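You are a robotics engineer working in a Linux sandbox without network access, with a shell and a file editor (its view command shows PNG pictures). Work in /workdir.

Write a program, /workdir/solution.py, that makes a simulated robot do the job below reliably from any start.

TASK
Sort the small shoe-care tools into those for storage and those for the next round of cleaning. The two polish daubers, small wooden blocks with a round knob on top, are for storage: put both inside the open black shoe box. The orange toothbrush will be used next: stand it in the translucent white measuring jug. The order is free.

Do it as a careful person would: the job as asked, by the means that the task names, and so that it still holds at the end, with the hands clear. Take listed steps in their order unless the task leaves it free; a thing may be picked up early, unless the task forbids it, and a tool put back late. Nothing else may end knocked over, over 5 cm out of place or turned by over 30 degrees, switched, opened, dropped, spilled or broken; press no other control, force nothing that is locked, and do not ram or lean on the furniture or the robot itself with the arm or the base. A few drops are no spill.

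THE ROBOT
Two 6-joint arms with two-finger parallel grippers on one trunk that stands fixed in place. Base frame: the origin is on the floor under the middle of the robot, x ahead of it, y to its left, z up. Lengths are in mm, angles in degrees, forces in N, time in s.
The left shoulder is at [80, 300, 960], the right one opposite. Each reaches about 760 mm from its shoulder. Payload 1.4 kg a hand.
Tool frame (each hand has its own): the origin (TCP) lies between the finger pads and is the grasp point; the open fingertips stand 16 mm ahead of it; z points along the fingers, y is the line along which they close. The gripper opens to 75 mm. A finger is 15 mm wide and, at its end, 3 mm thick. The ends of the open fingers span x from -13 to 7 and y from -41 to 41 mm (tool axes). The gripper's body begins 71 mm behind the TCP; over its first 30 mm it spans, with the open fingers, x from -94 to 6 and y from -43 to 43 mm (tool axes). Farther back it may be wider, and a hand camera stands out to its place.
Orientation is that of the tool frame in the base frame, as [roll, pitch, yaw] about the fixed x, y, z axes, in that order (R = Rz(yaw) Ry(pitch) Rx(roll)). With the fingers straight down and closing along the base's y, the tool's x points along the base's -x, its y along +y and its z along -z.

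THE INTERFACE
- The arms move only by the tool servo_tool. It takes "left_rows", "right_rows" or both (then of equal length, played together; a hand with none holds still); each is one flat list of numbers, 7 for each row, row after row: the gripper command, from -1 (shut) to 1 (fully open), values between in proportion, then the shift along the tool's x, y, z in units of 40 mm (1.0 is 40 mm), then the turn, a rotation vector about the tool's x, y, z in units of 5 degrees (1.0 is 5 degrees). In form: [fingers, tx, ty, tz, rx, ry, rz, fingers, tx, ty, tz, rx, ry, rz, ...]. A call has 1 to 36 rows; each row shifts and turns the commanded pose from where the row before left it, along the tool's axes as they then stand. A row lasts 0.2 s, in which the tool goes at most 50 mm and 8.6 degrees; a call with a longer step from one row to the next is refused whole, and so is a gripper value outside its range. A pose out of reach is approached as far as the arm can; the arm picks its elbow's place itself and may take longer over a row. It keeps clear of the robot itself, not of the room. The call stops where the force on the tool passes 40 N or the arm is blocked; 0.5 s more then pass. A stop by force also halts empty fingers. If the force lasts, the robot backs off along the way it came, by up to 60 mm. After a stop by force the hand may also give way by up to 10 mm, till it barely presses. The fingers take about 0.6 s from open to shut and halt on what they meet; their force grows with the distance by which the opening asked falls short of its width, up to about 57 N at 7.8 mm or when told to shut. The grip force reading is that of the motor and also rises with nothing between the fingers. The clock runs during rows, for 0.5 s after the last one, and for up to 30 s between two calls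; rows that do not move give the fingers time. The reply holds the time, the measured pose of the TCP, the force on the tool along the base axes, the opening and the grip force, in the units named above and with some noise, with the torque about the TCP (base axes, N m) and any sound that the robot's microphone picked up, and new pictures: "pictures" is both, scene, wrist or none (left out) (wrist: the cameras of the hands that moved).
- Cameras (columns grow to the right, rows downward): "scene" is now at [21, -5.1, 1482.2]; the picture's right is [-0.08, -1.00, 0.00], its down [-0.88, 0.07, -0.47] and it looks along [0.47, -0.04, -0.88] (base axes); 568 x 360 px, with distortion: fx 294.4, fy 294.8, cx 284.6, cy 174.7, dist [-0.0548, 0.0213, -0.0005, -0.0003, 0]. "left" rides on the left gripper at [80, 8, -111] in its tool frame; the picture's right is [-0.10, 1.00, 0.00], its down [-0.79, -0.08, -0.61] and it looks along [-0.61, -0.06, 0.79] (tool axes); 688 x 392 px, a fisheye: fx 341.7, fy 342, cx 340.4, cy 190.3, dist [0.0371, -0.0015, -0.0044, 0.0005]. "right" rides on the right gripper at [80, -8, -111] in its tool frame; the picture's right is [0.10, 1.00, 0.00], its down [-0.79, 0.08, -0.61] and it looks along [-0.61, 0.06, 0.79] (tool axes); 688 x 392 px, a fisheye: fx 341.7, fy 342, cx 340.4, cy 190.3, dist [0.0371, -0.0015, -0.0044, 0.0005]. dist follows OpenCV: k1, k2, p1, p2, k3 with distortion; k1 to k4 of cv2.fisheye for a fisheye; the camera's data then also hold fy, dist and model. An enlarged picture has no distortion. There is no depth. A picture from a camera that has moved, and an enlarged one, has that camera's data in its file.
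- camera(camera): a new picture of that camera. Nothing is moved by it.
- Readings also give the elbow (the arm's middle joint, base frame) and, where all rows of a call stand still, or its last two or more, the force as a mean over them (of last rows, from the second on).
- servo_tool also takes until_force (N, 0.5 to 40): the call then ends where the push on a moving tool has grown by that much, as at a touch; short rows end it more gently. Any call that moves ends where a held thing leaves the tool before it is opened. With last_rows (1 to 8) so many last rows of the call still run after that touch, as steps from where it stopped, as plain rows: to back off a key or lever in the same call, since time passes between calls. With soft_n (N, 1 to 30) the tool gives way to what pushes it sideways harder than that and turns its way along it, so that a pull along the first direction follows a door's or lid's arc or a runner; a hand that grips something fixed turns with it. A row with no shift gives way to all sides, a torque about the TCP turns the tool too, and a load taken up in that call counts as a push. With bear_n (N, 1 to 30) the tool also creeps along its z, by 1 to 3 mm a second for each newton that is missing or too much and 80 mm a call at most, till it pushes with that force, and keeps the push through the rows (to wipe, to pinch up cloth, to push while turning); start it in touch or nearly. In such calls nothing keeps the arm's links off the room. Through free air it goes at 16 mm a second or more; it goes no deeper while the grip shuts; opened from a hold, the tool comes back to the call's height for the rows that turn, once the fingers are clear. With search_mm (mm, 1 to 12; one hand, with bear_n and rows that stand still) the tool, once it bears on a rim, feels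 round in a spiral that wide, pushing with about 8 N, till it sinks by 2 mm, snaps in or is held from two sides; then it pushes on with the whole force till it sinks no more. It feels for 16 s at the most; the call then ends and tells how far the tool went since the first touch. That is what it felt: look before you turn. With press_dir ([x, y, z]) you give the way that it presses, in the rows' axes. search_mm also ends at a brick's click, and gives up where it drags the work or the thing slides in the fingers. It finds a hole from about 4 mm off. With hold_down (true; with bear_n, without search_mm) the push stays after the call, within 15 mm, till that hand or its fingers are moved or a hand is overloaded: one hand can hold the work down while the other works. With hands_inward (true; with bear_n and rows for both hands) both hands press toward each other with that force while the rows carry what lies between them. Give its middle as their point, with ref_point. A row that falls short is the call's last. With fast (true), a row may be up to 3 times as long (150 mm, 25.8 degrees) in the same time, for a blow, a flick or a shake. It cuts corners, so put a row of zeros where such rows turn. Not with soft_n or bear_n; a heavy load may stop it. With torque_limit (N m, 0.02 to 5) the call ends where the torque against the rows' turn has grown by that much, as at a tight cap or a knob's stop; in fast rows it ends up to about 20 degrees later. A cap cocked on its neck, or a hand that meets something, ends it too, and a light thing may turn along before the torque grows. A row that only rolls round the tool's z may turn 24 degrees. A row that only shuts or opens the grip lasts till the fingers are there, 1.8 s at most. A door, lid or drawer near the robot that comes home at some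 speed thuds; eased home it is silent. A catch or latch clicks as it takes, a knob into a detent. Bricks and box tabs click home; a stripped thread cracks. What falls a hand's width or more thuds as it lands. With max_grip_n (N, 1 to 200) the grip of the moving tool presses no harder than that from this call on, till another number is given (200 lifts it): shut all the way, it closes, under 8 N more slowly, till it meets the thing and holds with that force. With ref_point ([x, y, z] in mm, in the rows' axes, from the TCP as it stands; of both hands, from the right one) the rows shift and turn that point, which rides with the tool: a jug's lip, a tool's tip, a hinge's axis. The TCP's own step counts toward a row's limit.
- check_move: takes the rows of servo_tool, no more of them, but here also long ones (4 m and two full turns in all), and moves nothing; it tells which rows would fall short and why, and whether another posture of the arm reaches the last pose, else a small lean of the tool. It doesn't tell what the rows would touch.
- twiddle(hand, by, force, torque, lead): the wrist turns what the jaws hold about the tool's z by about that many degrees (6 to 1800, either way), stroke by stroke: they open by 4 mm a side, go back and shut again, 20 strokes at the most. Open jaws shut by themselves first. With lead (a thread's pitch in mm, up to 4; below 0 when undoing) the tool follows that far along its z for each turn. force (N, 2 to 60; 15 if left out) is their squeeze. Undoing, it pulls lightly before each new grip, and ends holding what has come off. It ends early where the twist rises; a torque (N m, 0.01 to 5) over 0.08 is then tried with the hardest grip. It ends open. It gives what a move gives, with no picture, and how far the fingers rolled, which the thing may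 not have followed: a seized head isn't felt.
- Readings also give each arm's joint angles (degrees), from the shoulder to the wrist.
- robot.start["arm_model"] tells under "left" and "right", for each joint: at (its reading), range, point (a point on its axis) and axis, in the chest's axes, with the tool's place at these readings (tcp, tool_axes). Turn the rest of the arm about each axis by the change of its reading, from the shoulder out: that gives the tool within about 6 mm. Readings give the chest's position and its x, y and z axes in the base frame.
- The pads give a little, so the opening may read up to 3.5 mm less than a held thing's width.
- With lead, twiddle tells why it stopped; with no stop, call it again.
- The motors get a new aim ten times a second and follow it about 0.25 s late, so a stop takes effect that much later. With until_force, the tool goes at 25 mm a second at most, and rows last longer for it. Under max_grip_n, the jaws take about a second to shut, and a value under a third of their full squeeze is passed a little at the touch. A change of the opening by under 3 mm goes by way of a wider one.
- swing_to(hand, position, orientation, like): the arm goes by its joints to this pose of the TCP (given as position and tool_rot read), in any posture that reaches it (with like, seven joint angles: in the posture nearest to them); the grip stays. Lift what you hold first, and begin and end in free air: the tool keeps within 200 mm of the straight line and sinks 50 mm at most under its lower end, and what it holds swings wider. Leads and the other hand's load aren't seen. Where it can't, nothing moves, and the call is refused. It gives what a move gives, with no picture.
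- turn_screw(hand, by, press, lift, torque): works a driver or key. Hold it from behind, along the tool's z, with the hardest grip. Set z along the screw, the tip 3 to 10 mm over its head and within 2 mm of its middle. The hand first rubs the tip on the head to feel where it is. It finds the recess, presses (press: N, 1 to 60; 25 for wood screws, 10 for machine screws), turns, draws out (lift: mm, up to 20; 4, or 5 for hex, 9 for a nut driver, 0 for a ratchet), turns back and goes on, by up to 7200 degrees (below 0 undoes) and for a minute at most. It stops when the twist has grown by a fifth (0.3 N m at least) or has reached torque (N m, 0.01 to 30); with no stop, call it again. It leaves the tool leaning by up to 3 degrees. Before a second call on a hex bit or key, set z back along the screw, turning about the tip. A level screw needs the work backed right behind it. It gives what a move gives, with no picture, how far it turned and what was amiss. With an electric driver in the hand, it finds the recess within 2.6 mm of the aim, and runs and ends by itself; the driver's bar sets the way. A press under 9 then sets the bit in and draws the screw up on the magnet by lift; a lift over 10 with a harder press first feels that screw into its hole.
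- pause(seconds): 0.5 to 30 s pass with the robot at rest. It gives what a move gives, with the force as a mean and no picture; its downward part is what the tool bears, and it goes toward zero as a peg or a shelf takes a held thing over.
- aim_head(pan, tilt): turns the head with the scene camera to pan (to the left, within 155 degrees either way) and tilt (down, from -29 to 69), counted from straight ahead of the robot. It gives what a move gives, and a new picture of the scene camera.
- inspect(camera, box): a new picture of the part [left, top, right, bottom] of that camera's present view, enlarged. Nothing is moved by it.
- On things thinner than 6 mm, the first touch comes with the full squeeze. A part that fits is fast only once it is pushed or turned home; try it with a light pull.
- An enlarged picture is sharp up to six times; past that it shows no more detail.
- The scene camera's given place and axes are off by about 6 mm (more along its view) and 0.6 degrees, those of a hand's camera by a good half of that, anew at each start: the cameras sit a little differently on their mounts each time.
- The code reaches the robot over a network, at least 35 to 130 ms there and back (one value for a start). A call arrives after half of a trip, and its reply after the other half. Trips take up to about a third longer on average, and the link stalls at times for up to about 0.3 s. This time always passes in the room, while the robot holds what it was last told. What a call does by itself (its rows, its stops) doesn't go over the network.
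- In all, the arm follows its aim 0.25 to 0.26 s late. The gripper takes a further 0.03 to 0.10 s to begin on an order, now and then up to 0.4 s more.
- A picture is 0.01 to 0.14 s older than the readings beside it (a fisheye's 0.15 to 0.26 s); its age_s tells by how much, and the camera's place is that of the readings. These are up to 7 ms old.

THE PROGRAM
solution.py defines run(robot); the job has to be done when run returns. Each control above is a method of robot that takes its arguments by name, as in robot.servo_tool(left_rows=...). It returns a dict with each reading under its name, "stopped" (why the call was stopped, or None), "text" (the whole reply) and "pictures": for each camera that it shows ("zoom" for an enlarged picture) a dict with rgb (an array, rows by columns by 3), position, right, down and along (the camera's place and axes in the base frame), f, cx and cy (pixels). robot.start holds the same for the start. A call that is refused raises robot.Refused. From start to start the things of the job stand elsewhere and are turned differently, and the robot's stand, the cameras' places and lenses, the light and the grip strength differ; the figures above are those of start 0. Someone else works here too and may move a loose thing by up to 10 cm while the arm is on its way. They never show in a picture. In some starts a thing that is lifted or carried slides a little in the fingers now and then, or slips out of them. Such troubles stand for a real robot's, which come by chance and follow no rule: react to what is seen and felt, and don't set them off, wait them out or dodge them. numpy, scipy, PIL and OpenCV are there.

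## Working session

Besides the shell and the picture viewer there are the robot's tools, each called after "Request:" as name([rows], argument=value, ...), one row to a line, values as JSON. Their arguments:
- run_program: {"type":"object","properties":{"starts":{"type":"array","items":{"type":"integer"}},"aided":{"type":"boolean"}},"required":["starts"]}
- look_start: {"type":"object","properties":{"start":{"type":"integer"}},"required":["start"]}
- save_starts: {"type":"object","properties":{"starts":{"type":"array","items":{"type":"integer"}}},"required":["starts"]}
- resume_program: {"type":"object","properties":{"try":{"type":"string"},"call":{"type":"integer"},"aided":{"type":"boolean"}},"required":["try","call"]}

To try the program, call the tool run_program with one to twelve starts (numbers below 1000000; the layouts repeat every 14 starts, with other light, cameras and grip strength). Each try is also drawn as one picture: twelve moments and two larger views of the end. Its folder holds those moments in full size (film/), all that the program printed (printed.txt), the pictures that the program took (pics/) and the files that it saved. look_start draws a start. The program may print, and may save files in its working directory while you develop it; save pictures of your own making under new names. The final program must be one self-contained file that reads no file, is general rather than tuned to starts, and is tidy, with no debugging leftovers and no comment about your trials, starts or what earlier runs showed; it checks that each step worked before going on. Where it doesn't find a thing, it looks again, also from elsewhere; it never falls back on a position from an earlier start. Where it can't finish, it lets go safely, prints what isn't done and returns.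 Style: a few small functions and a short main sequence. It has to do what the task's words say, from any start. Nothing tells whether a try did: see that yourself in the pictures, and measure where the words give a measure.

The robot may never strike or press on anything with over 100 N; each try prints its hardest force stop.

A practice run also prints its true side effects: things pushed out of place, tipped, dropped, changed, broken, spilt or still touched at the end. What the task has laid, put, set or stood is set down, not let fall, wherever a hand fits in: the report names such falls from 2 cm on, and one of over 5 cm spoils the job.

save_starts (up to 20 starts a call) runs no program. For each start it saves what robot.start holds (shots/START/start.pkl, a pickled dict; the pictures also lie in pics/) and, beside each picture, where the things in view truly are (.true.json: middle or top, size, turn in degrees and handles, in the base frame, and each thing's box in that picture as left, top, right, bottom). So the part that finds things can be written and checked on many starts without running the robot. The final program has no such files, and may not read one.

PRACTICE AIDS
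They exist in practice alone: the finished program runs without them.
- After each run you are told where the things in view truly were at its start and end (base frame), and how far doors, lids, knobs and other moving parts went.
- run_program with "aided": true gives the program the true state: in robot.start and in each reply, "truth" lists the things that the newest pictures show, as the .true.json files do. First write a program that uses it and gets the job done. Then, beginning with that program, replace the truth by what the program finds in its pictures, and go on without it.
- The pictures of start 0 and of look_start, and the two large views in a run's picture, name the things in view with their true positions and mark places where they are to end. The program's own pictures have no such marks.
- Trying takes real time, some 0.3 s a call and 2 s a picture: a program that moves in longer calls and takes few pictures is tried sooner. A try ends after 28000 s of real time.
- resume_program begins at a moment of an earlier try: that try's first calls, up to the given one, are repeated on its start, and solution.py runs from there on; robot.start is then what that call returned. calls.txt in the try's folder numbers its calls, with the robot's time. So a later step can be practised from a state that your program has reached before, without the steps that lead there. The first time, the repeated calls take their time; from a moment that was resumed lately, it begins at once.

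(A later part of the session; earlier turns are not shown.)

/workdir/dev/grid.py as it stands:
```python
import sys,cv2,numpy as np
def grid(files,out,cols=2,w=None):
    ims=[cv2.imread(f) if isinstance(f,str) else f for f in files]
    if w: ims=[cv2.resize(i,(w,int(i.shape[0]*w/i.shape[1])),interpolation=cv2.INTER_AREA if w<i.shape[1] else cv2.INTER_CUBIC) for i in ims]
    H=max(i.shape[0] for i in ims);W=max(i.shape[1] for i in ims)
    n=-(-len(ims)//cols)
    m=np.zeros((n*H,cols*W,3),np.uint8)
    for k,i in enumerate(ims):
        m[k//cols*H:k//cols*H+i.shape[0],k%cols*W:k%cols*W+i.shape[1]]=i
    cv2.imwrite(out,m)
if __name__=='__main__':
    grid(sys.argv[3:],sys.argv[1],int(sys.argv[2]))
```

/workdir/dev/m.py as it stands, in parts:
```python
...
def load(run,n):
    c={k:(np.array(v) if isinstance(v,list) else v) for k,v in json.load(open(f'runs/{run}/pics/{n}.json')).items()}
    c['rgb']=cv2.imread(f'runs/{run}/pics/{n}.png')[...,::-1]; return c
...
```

```bash
cd /workdir; for d in runs/008_start*; do echo "== $d"; grep -E "MOVED|LOST|stopped|heard|short|in hand lost|CHANGED at hover|CHANGED at at" $d/trace.txt | cut -c1-250; grep -E "CHANGED at (above|down|overview) (shoe|meas)" $d/trace.txt; grep "in hand above" $d/trace.txt | sed 's/.*off//' | tr '\n' ';'; echo; done
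```

```text
== runs/008_start14
  CHANGED at hover toothbrush [518.0, -98.0, 758.0] -> [527.0, -162.0, 758.0] 11 29.0 31.0
MOVED [ 445.6 -210.9  750. ]
    r 128.8 15 p [500.1 -28.3 774.4] err  F [0.3, 0.1, 0.7] gap 0.0 44.3 stopped in row 12 (right hand): the held thing left the tool; the commanded pose is now the measured one  ['right_mean force: [-2.49, -1.26, 3.64]', 'stopped in row 12 (right ha
 [ 1.2 -0.9  2.7] tilt 10 gap 23.5; [-1.1  1.5 -1.5] tilt 11 gap 23.5; [ 2.7 -6.7  0.5] tilt 9 gap 6.4; [-0.5  0.8 -1.7] tilt 73 gap 8.4;
== runs/008_start15
 [2.3 1.9 1.8] tilt 1 gap 23.7; [-0.9 -0.7 -0.9] tilt 7 gap 23.7; [-3.7  5.4 -1.1] tilt 67 gap 5.9;
== runs/008_start16
 [ 2.1 -2.6  4.5] tilt 9 gap 23.1; [2.  0.7 8.3] tilt 5 gap 23.5; [2.6 0.1 2.6] tilt 71 gap 5.5;
== runs/008_start17
 [ 3.7 -2.  -3.4] tilt 2 gap 24.3; [ -2.4 -10.5  -0.4] tilt 16 gap 23.4; [  6.  -14.2  -7.1] tilt 12 gap 11.8; [ 1.8  1.1 -9.1] tilt 70 gap 8.8;
== runs/008_start20
 [8.8 3.8 1.2] tilt 6 gap 23.1; [ 2.2 -1.   1.3] tilt 12 gap 11.8; [-1.   1.8 -3.4] tilt 73 gap 8.5; [-1.2  0.2 -0.9] tilt 0 gap 23.7; [-3.9 10.1  7. ] tilt 8 gap 21.8;
== runs/008_start22
    l 24.9 9 p [655.3  34.3 919.3] err [  1.   -0.7 -32.9] F [-6.0, 3.0, -0.7] gap 0.0 44.2 stopped in row 9 (left hand): the held thing left the tool; the commanded pose is now the measured one  
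  in hand lost [649.0, 26.0, 770.0] off [  -9.5   -7.2 -131.5] tilt 104 gap 0.0
LOST
  CHANGED at hover toothbrush [512.0, -102.0, 758.0] -> [530.0, -179.0, 758.0] 2 26.0 23.0
MOVED [ 442.6 -216.1  750. ]
 [-1.7  3.4  5.3] tilt 8 gap 11.5; [ 2.3 -9.2 -4.2] tilt 74 gap 9.4; [-7.7  5.5 -2.2] tilt 3 gap 24.2; [-23.  -11.8  -7.5] tilt 90 gap 30.0; [-7.5  2.7  8.6] tilt 9 gap 44.6;
== runs/008_start23
 [ 2.9 -1.  -1.7] tilt 5 gap 24.4; [-0.1 -4.9 -4.6] tilt 8 gap 24.1; [ 1.2 -1.6 -5.3] tilt 74 gap 8.4;
== runs/008_start24
 [-0.9 -6.3 -1.9] tilt 1 gap 22.8; [  4.7  17.2 -10.8] tilt 7 gap 14.0; [-1.5 -2.5 -4.9] tilt 85 gap 8.5; [-3.3  2.7  6.4] tilt 8 gap 22.2;
== runs/008_start25
  CHANGED at hover toothbrush [628.0, -101.0, 758.0] -> [569.0, -168.0, 758.0] 0 -166.0 -160.0
MOVED [ 658.3 -135.5  750. ]
 [3.  2.2 7.9] tilt 8 gap 23.0; [0.7 0.1 3.3] tilt 9 gap 23.0; [-2.4 -0.9 -7.3] tilt 71 gap 6.5;
== runs/008_start26
 [ 0.2 -3.3  2.5] tilt 7 gap 23.2; [-0.1 -2.   0.6] tilt 1 gap 23.2; [-2.4 -1.3  1.3] tilt 71 gap 6.5;
== runs/008_start27
 [ 1.2 -1.4  1.2] tilt 1 gap 23.6; [-2.4 -1.  -0.1] tilt 1 gap 23.6; [-2.7  5.8  4.2] tilt 63 gap 6.5;
== runs/008_start32
  CHANGED at hover toothbrush [470.0, -29.0, 758.0] -> [474.0, -22.0, 758.0] 8 153.0 152.0
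MOVED [557.9 -66.6 750. ]
 [-0.1  0.7  0.4] tilt 2 gap 23.4; [0.4 0.5 1.9] tilt 4 gap 23.4; [ 0.   3.7 -3.2] tilt 6 gap 11.7; [-2.2  1.1  1.3] tilt 80 gap 10.4;
```

```bash
cd /workdir && grep -B17 -A8 "held thing left" runs/008_start14/trace.txt | cut -c1-170 | sed -n 1,30p; echo; grep -B12 "held thing left" runs/008_start22/trace.txt | cut -c1-150; echo; grep -B7 MOVED runs/008_start32/trace.txt | cut -c1-150; for d in runs/008_start*; do grep "^sank" $d/trace.txt | awk '{printf "%.0f/%.0f ",$2,$5}'; echo; done
```

```text
    r 100.9 13 p [ 546.8 -141.8  935.8] err [ 0.8 -1.2  7.1] F [-5.9, -1.7, -1.6] gap 36.0 0.1   
    r 103.0 7 p [ 548.5 -140.4  824. ] err [2.5 0.2 4.1] F [6.5, 2.0, 1.4] gap 36.0 0.0   
    r 104.1 2 p [ 546.6 -141.   819.8] err [-0.1 -0.5 -1.1] F [6.2, 2.2, 1.1] gap 36.0 0.0   
    r 106.2 6 p [ 558.1 -138.6  778.4] err [-4.7  0.5 -3.2] F [-7.5, -2.1, 1.2] gap 36.0 0.0   
    r 107.2 2 p [ 562.6 -138.7  778.5] err [ 1.   0.3 -2.3] F [-7.3, -1.8, 0.3] gap 36.0 0.1   
    r 108.2 2 p [ 562.7 -138.7  778.8] err [-0.1  0.3 -2. ] F [-5.2, -1.0, -0.7] gap 36.0 0.0   
    r 111.8 15 p [ 565.7 -137.7  769.6] err  F [-1.6, 0.5, 5.2] gap 36.0 0.0   ['right_mean force: [-1.66, -0.02, 3.82]']
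sank 9.199999999999932 below nominal -2.032839131271203
    r 113.0 1 p [ 565.8 -134.6  768.5] err  F [-0.3, 0.5, 5.3] gap 6.7 57.1   
    r 114.0 2 p [ 565.9 -134.6  768.6] err  F [-0.2, 0.3, 4.8] gap 6.7 57.1   
    r 116.5 9 p [ 559.9 -141.4  902. ] err [ -0.5  -1.5 -24.4] F [13.0, 4.9, 2.0] gap 6.7 57.2   
    r 120.9 19 p [499.5 -36.3 920.2] err [ 2.2 -3.6 10. ] F [1.6, 2.0, 1.0] gap 6.7 57.2   
    r 122.0 2 p [497.5 -34.2 913.2] err [-0.3 -0.6  0.5] F [-3.2, -1.7, -1.3] gap 6.4 57.3   
  CHANGED at above toothbrush [527.0, -162.0, 758.0] -> [534.0, -67.0, 905.0] 9 31.0 139.0
  in hand above [534.0, -67.0, 905.0] off [ 2.7 -6.7  0.5] tilt 9 gap 6.4
    r 124.8 10 p [499.1 -28.5 788.5] err [1.1 3.7 4.9] F [-0.3, 0.2, 0.8] gap 6.4 56.8   
    r 125.9 2 p [498.2 -29.5 784.6] err [-0.1  1.8 -0.2] F [-1.8, -0.4, 1.7] gap 6.4 56.7   
    r 128.8 15 p [500.1 -28.3 774.4] err  F [0.3, 0.1, 0.7] gap 0.0 44.3 stopped in row 12 (right hand): the held thing left the tool; the commanded pose is now the measu
sank 10.200000000000045 below nominal -6.832839131271157
  CHANGED at down toothbrush [534.0, -67.0, 905.0] -> [537.0, -61.0, 758.0] 8 139.0 140.0
  in hand down [537.0, -61.0, 758.0] off [ 3.4 -6.5 -6.9] tilt 8 gap 0.0
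    r 130.3 1 p [500.  -28.3 773.4] err  F [0.4, -0.1, 0.5] gap 56.3 0.1   
    r 131.3 2 p [500.  -28.3 773.4] err  F [1.3, 0.0, 0.5] gap 56.3 0.1   
    r 133.0 5 p [497.3 -30.2 820.7] err [ -2.7  -1.9 -10.7] F [0.4, -0.8, -2.3] gap 56.3 0.2   
    r 139.4 29 p [ 368.3 -378.7 1124.7] err [-1.7  1.3  4.7] F [2.7, 0.1, 1.8] gap 56.3 0.0   
toothbrush Q 25 home right p[498. -31. 767.] tilt 24 az -39 yz 0 sp 50 ->  p[ 571. -283.  896.] tilt 47 az 22 yz 0 sp 137

    l 3.0 12 p [ 370.4  378.5 1117.7] err [ 0.4 -1.5 -2.3] F [1.1, -0.9, 0.7] gap 74.9 0.1   
    r 5.9 12 p [ 369.4 -379.8 1121. ] err [-0.6  0.2  1. ] F [2.1, 0.7, 2.1] gap 74.9 0.0   
dauber Q 14 home left p[663.  31. 808.] tilt 45 az -11 yz 0 sp 9 ->  p[513. 310. 811.] tilt 45 az 86 yz 0 sp 50
    l 13.1 17 p [628.6  43.8 964.2] err [4.2 5.1 8.5] F [-1.6, 2.0, 0.0] gap 60.0 0.1   
    l 14.0 2 p [627.7  40.8 961.3] err [2.2 0.8 3.4] F [1.7, -0.6, 1.9] gap 60.0 0.1   
    l 16.0 7 p [623.2  37.3 851.9] err [-1.2 -1.4  4.9] F [1.2, -0.3, 1.7] gap 60.0 0.0   
    l 16.9 2 p [622.7  37.8 845.9] err [-1.4 -0.5 -2.3] F [-1.3, 0.8, 1.7] gap 60.0 0.1   
    l 19.2 7 p [661.6  27.5 804.6] err [-1.  -3.8 -5.5] F [-14.7, 7.5, 0.7] gap 60.0 0.0   
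    l 20.2 2 p [663.7  29.7 808.9] err [ 1.3 -0.6  0.2] F [0.9, -1.3, 0.6] gap 60.0 0.4   
    l 21.7 1 p [663.6  29.6 808.2] err  F [-1.7, 0.7, 0.5] gap 44.6 57.9   
    l 22.6 2 p [663.6  29.6 808.2] err  F [-1.6, -0.3, 0.5] gap 44.6 57.7   
    l 24.9 9 p [655.3  34.3 919.3] err [  1.   -0.7 -32.9] F [-6.0, 3.0, -0.7] gap 0.0 44.2 stopped in row 9 (left hand): the held thing left the tool

    l 76.6 5 p [469.7 333.2 853.3] err [ -5.5   0.2 -20. ] F [-0.2, 0.3, -1.7] gap 69.8 0.1   
    l 81.8 23 p [ 368.2  379.1 1125.1] err [-1.8 -0.9  5.1] F [2.8, 0.0, 3.3] gap 69.8 0.0   
toothbrush Q 25 home right p[427.  -7. 767.] tilt 24 az -27 yz 0 sp 39 ->  p[ 460. -253.  896.] tilt 47 az 28 yz 0 sp 119
    r 90.2 28 p [411.8   1.3 934.3] err [ 5.1 -1.9  8.1] F [0.8, 0.1, 0.7] gap 36.0 0.0   
    r 91.2 2 p [409.6   1.7 930.1] err [ 1.6 -1.1  1.9] F [-1.8, -3.5, -0.4] gap 36.0 0.1   
    r 93.2 7 p [405.5   5.  819.5] err [-1.2  1.8  2. ] F [2.0, 3.8, 0.9] gap 36.0 0.1   
  CHANGED at hover toothbrush [470.0, -29.0, 758.0] -> [474.0, -22.0, 758.0] 8 153.0 152.0
MOVED [557.9 -66.6 750. ]
17/0 8/-4 9/-2 10/-7 16/0 20/0 
17/1 14/-2 5/-8 24/6 
19/2 21/7 16/2 22/6 
14/-3 15/-3 4/-11 16/-3 2/-6 12/-5 
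12/-0 12/-2 16/1 17/3 16/-2 15/2 22/6 
18/3 13/-2 17/2 8/-7 12/-2 25/10 28/11 
10/-3 8/-7 13/1 14/-3 
16/-3 8/-6 11/-7 12/3 9/-4 16/4 
22/6 21/4 6/-6 21/2 
19/3 17/0 14/1 18/2 
20/1 13/-0 11/-2 23/7 
16/-0 15/0 10/-2 14/-2 20/4 18/2 
```

```bash
cd /workdir && python3 - <<'EOF'
import sys,pickle,glob; sys.path.insert(0,'dev')
from grid import grid
import cv2
ims=[]
for d in sorted(glob.glob('runs/008_start*')):
    L=pickle.load(open(d+'/log.pkl','rb')); im=L[0]['zoom']['rgb'][...,::-1].copy(); cv2.putText(im,d[-2:],(5,18),0,.6,(0,255,255),1); ims.append(im)
grid(ims,'dev/v.png',3)
print({k:v for k,v in L[0]['zoom'].items() if k!='rgb'})
print({k:v for k,v in [e for e in L if 'wrist' in e][0]['wrist'].items() if k!='rgb'})
EOF
```

```text
{'position': array([  32.8,   -0. , 1495. ]), 'right': array([-1.e-04, -1.e+00,  0.e+00]), 'down': array([-7.872e-01,  1.000e-04, -6.168e-01]), 'along': array([ 0.6168,  0.    , -0.7872]), 'f': 440.3, 'cx': 316.2, 'cy': 184.6, 'age_s': 0.029}
{'position': array([498.6, 229.2, 923.7]), 'right': array([0.4589, 0.8874, 0.0441]), 'down': array([ 0.3651, -0.2336,  0.9012]), 'along': array([ 0.81  , -0.3975, -0.4312]), 'f': 341.7, 'cx': 340.4, 'cy': 190.3, 'fy': 342.0, 'dist': array([ 0.0371, -0.0015, -0.0044,  0.0005]), 'model': 'fisheye', 'age_s': 0.187}
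```

View /workdir/dev/v.png

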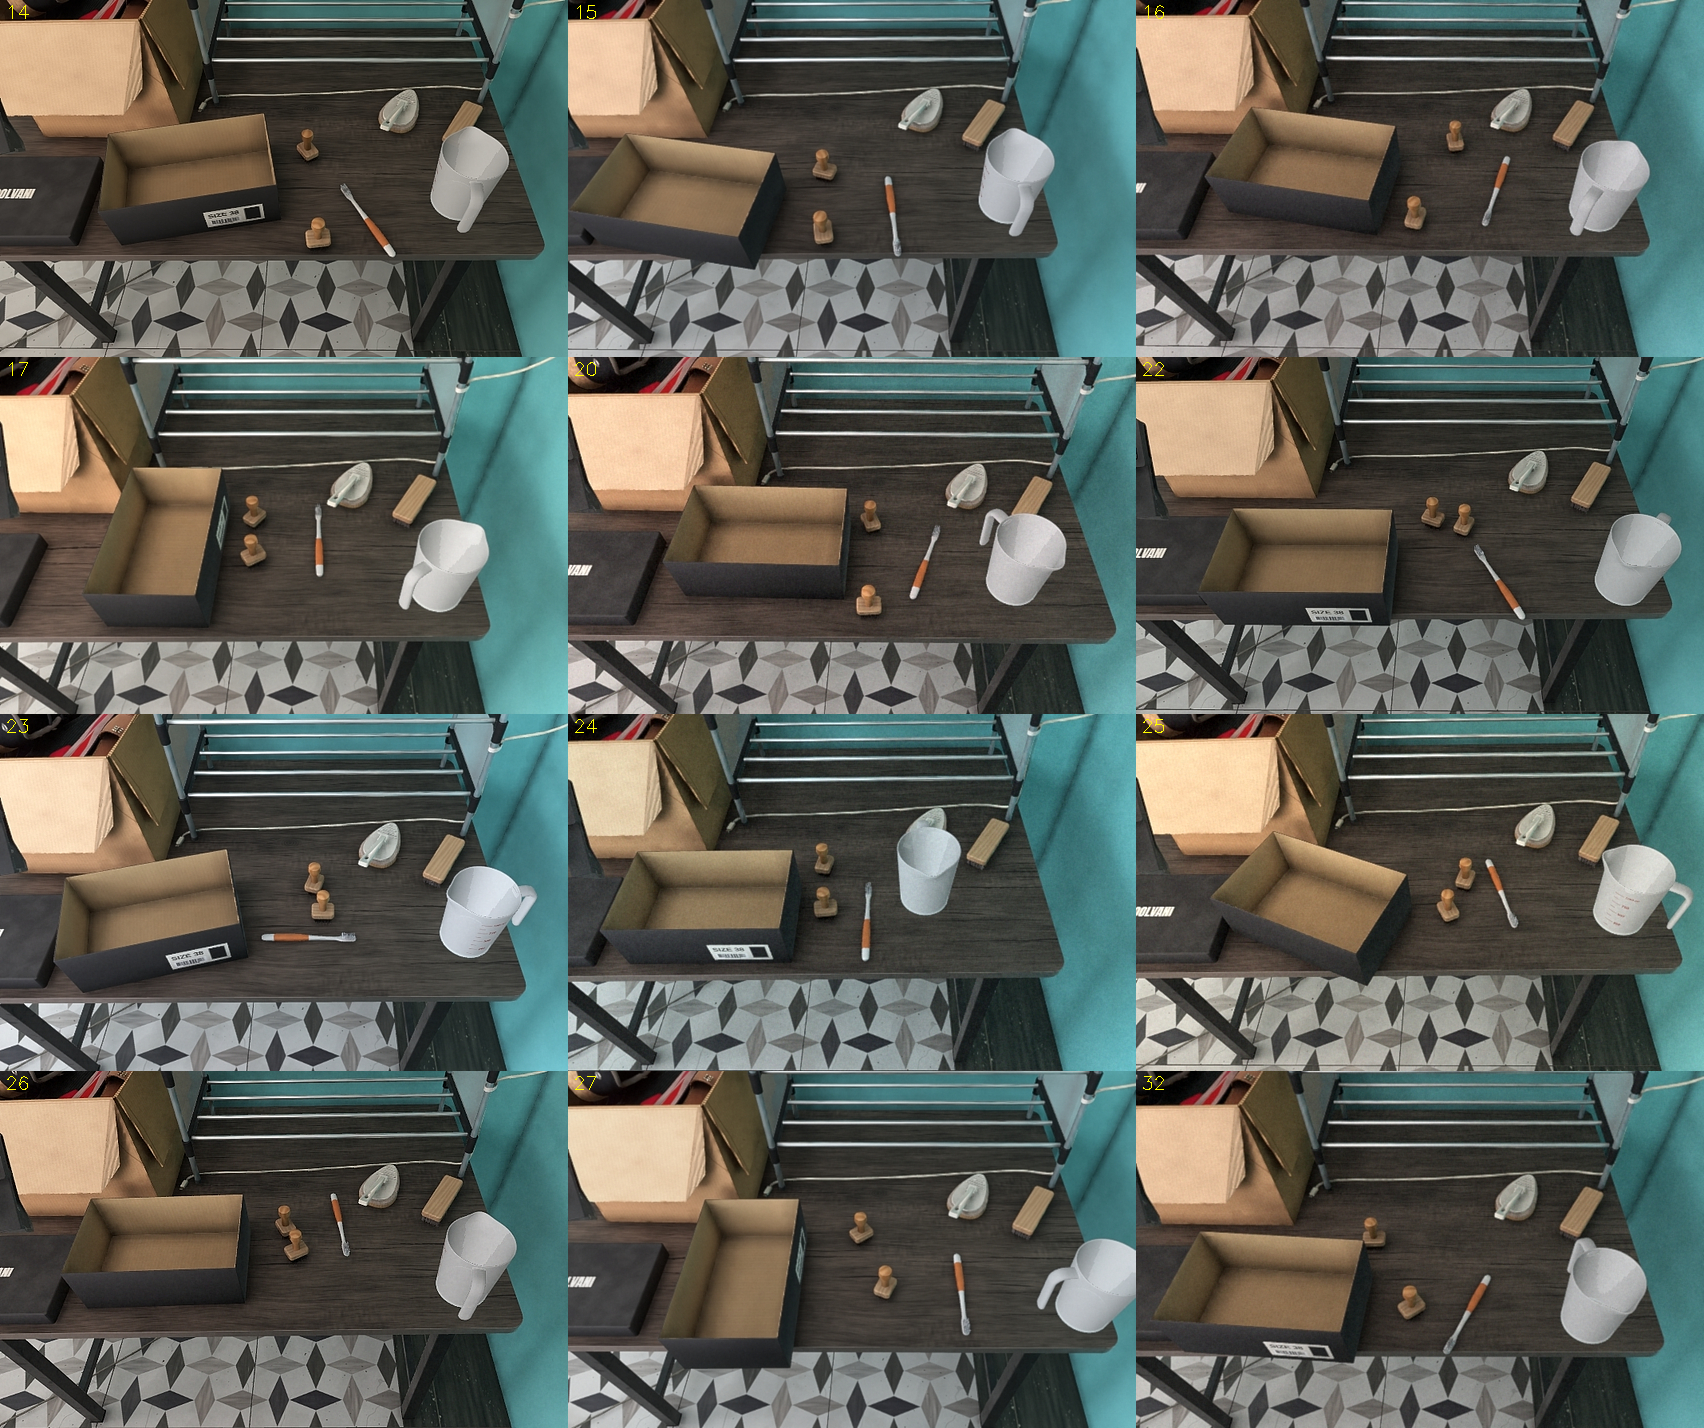

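```bash
cd /workdir && python3 - <<'EOF'
import sys,pickle,glob; sys.path.insert(0,'dev')
from grid import grid
import cv2
ims=[]
for d in sorted(glob.glob('runs/008_start*'))+['runs/006_start5','runs/006_start7']:
    L=pickle.load(open(d+'/log.pkl','rb'))
    H=[(i,e) for i,e in enumerate(L) if e['label']=='hover']
    for i,e in ([x for x in H if x[1]['kind']=='dauber'][:1]+[x for x in H if x[1]['kind']!='dauber'][:3:1])[:3]:
        im=e['wrist']['rgb'][:300,120:570,::-1].copy(); cv2.putText(im,f"{d[-2:]} {i}",(5,18),0,.6,(0,255,255),1); ims.append(im)
print(len(ims)); grid(ims[:36],'dev/v.png',6,330)
EOF
```

```text
37
```

View /workdir/dev/v.png

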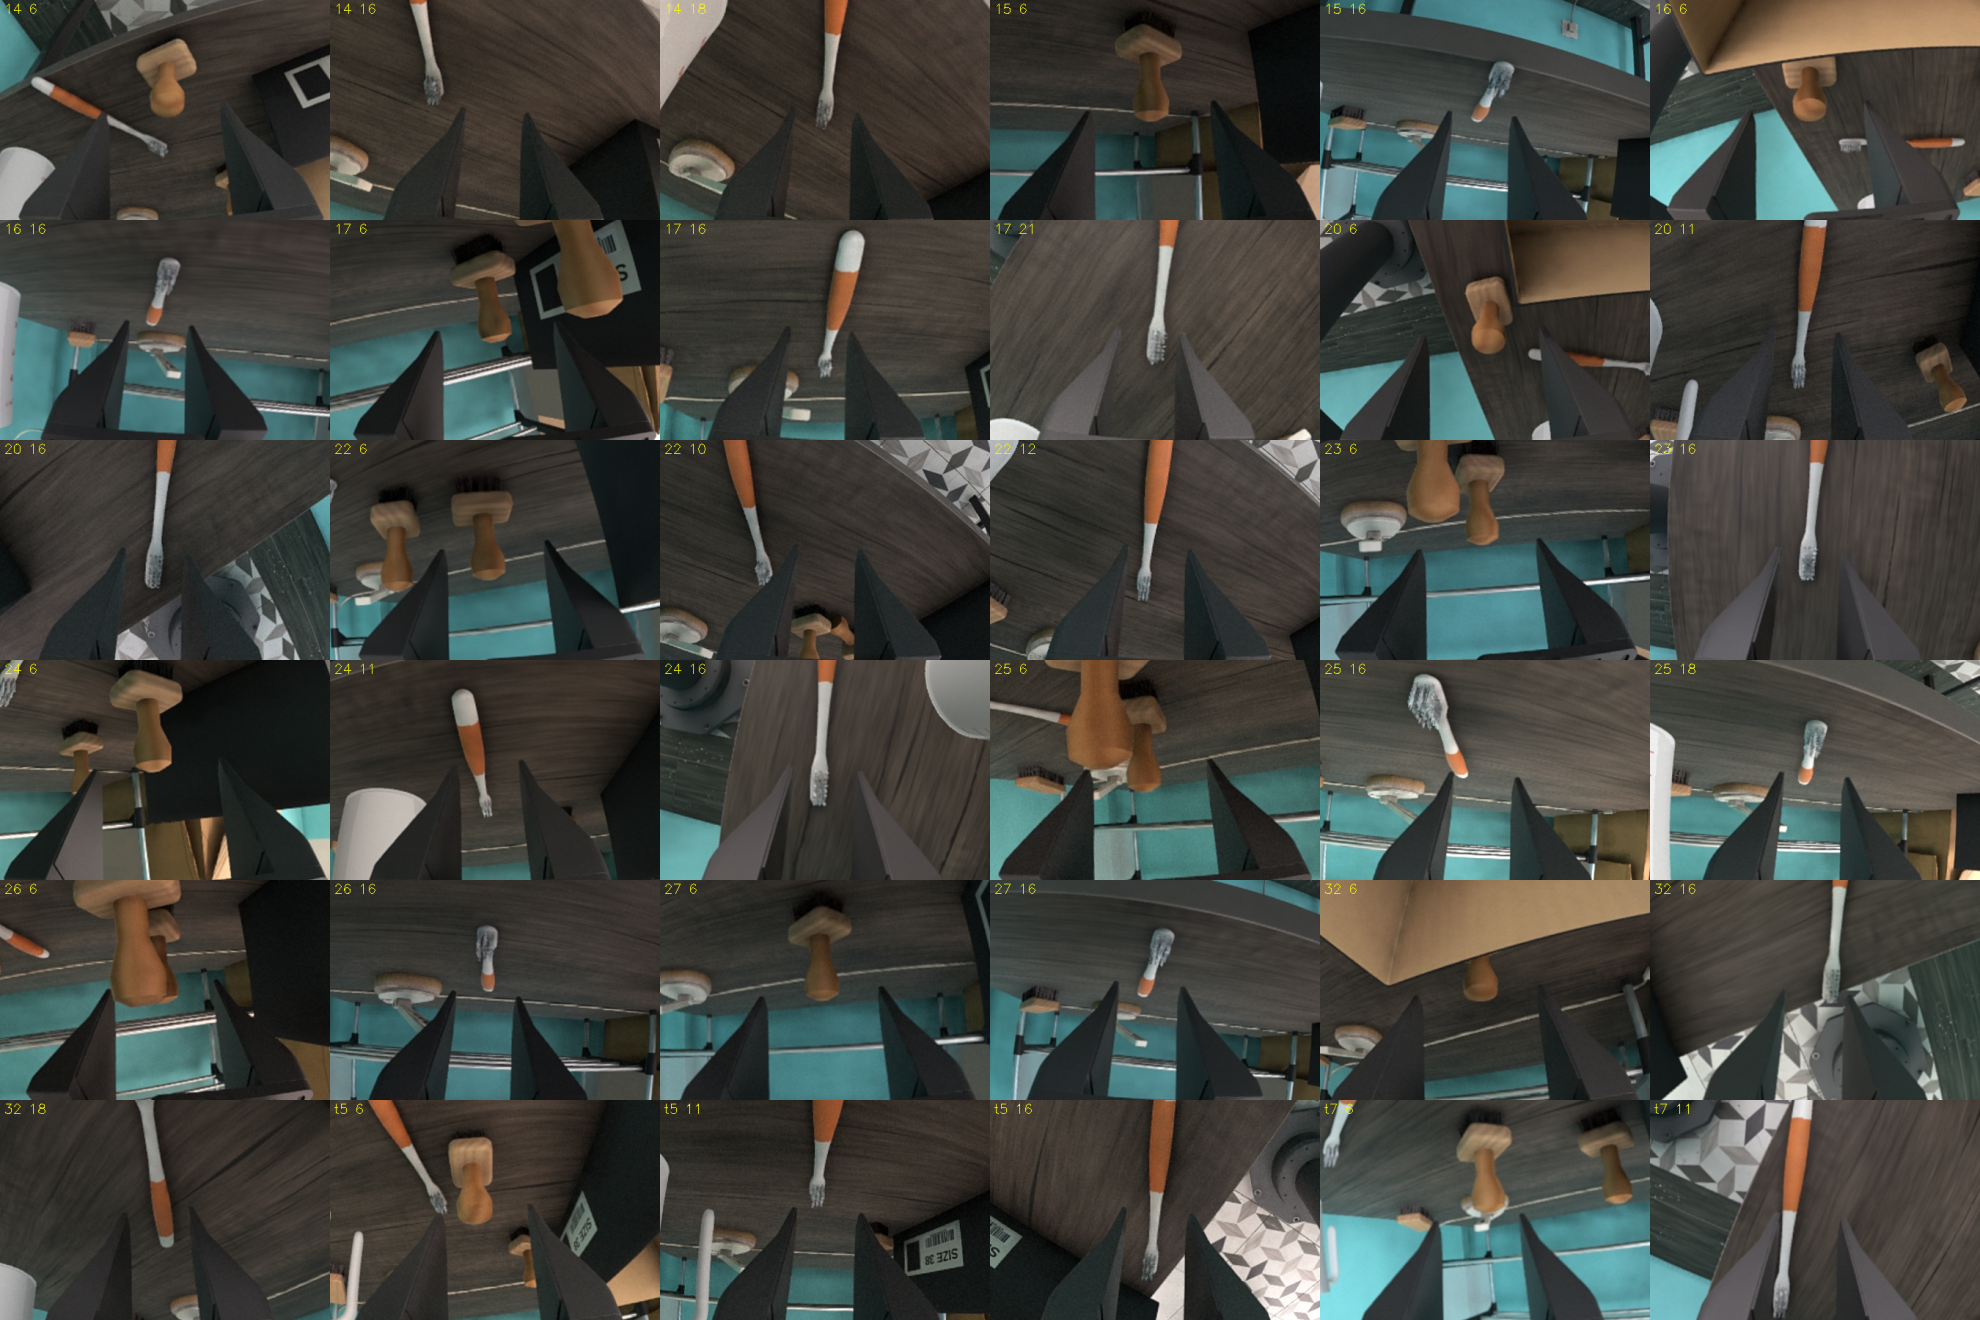

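```bash
cd /workdir && python3 - <<'EOF'
import sys,pickle,glob; sys.path.insert(0,'dev')
from grid import grid
import cv2
ims=[];js=[]
for d in sorted(glob.glob('runs/008_start*')):
    L=pickle.load(open(d+'/log.pkl','rb'))
    ims.append(L[-2]['zoom']['rgb'][:,40:-40,::-1].copy()); js.append(L[-1]['zoom']['rgb'][:,40:-40,::-1].copy())
grid(ims+js[:8],'dev/v.png',4,460)
EOF
```

```text
(no output)
```

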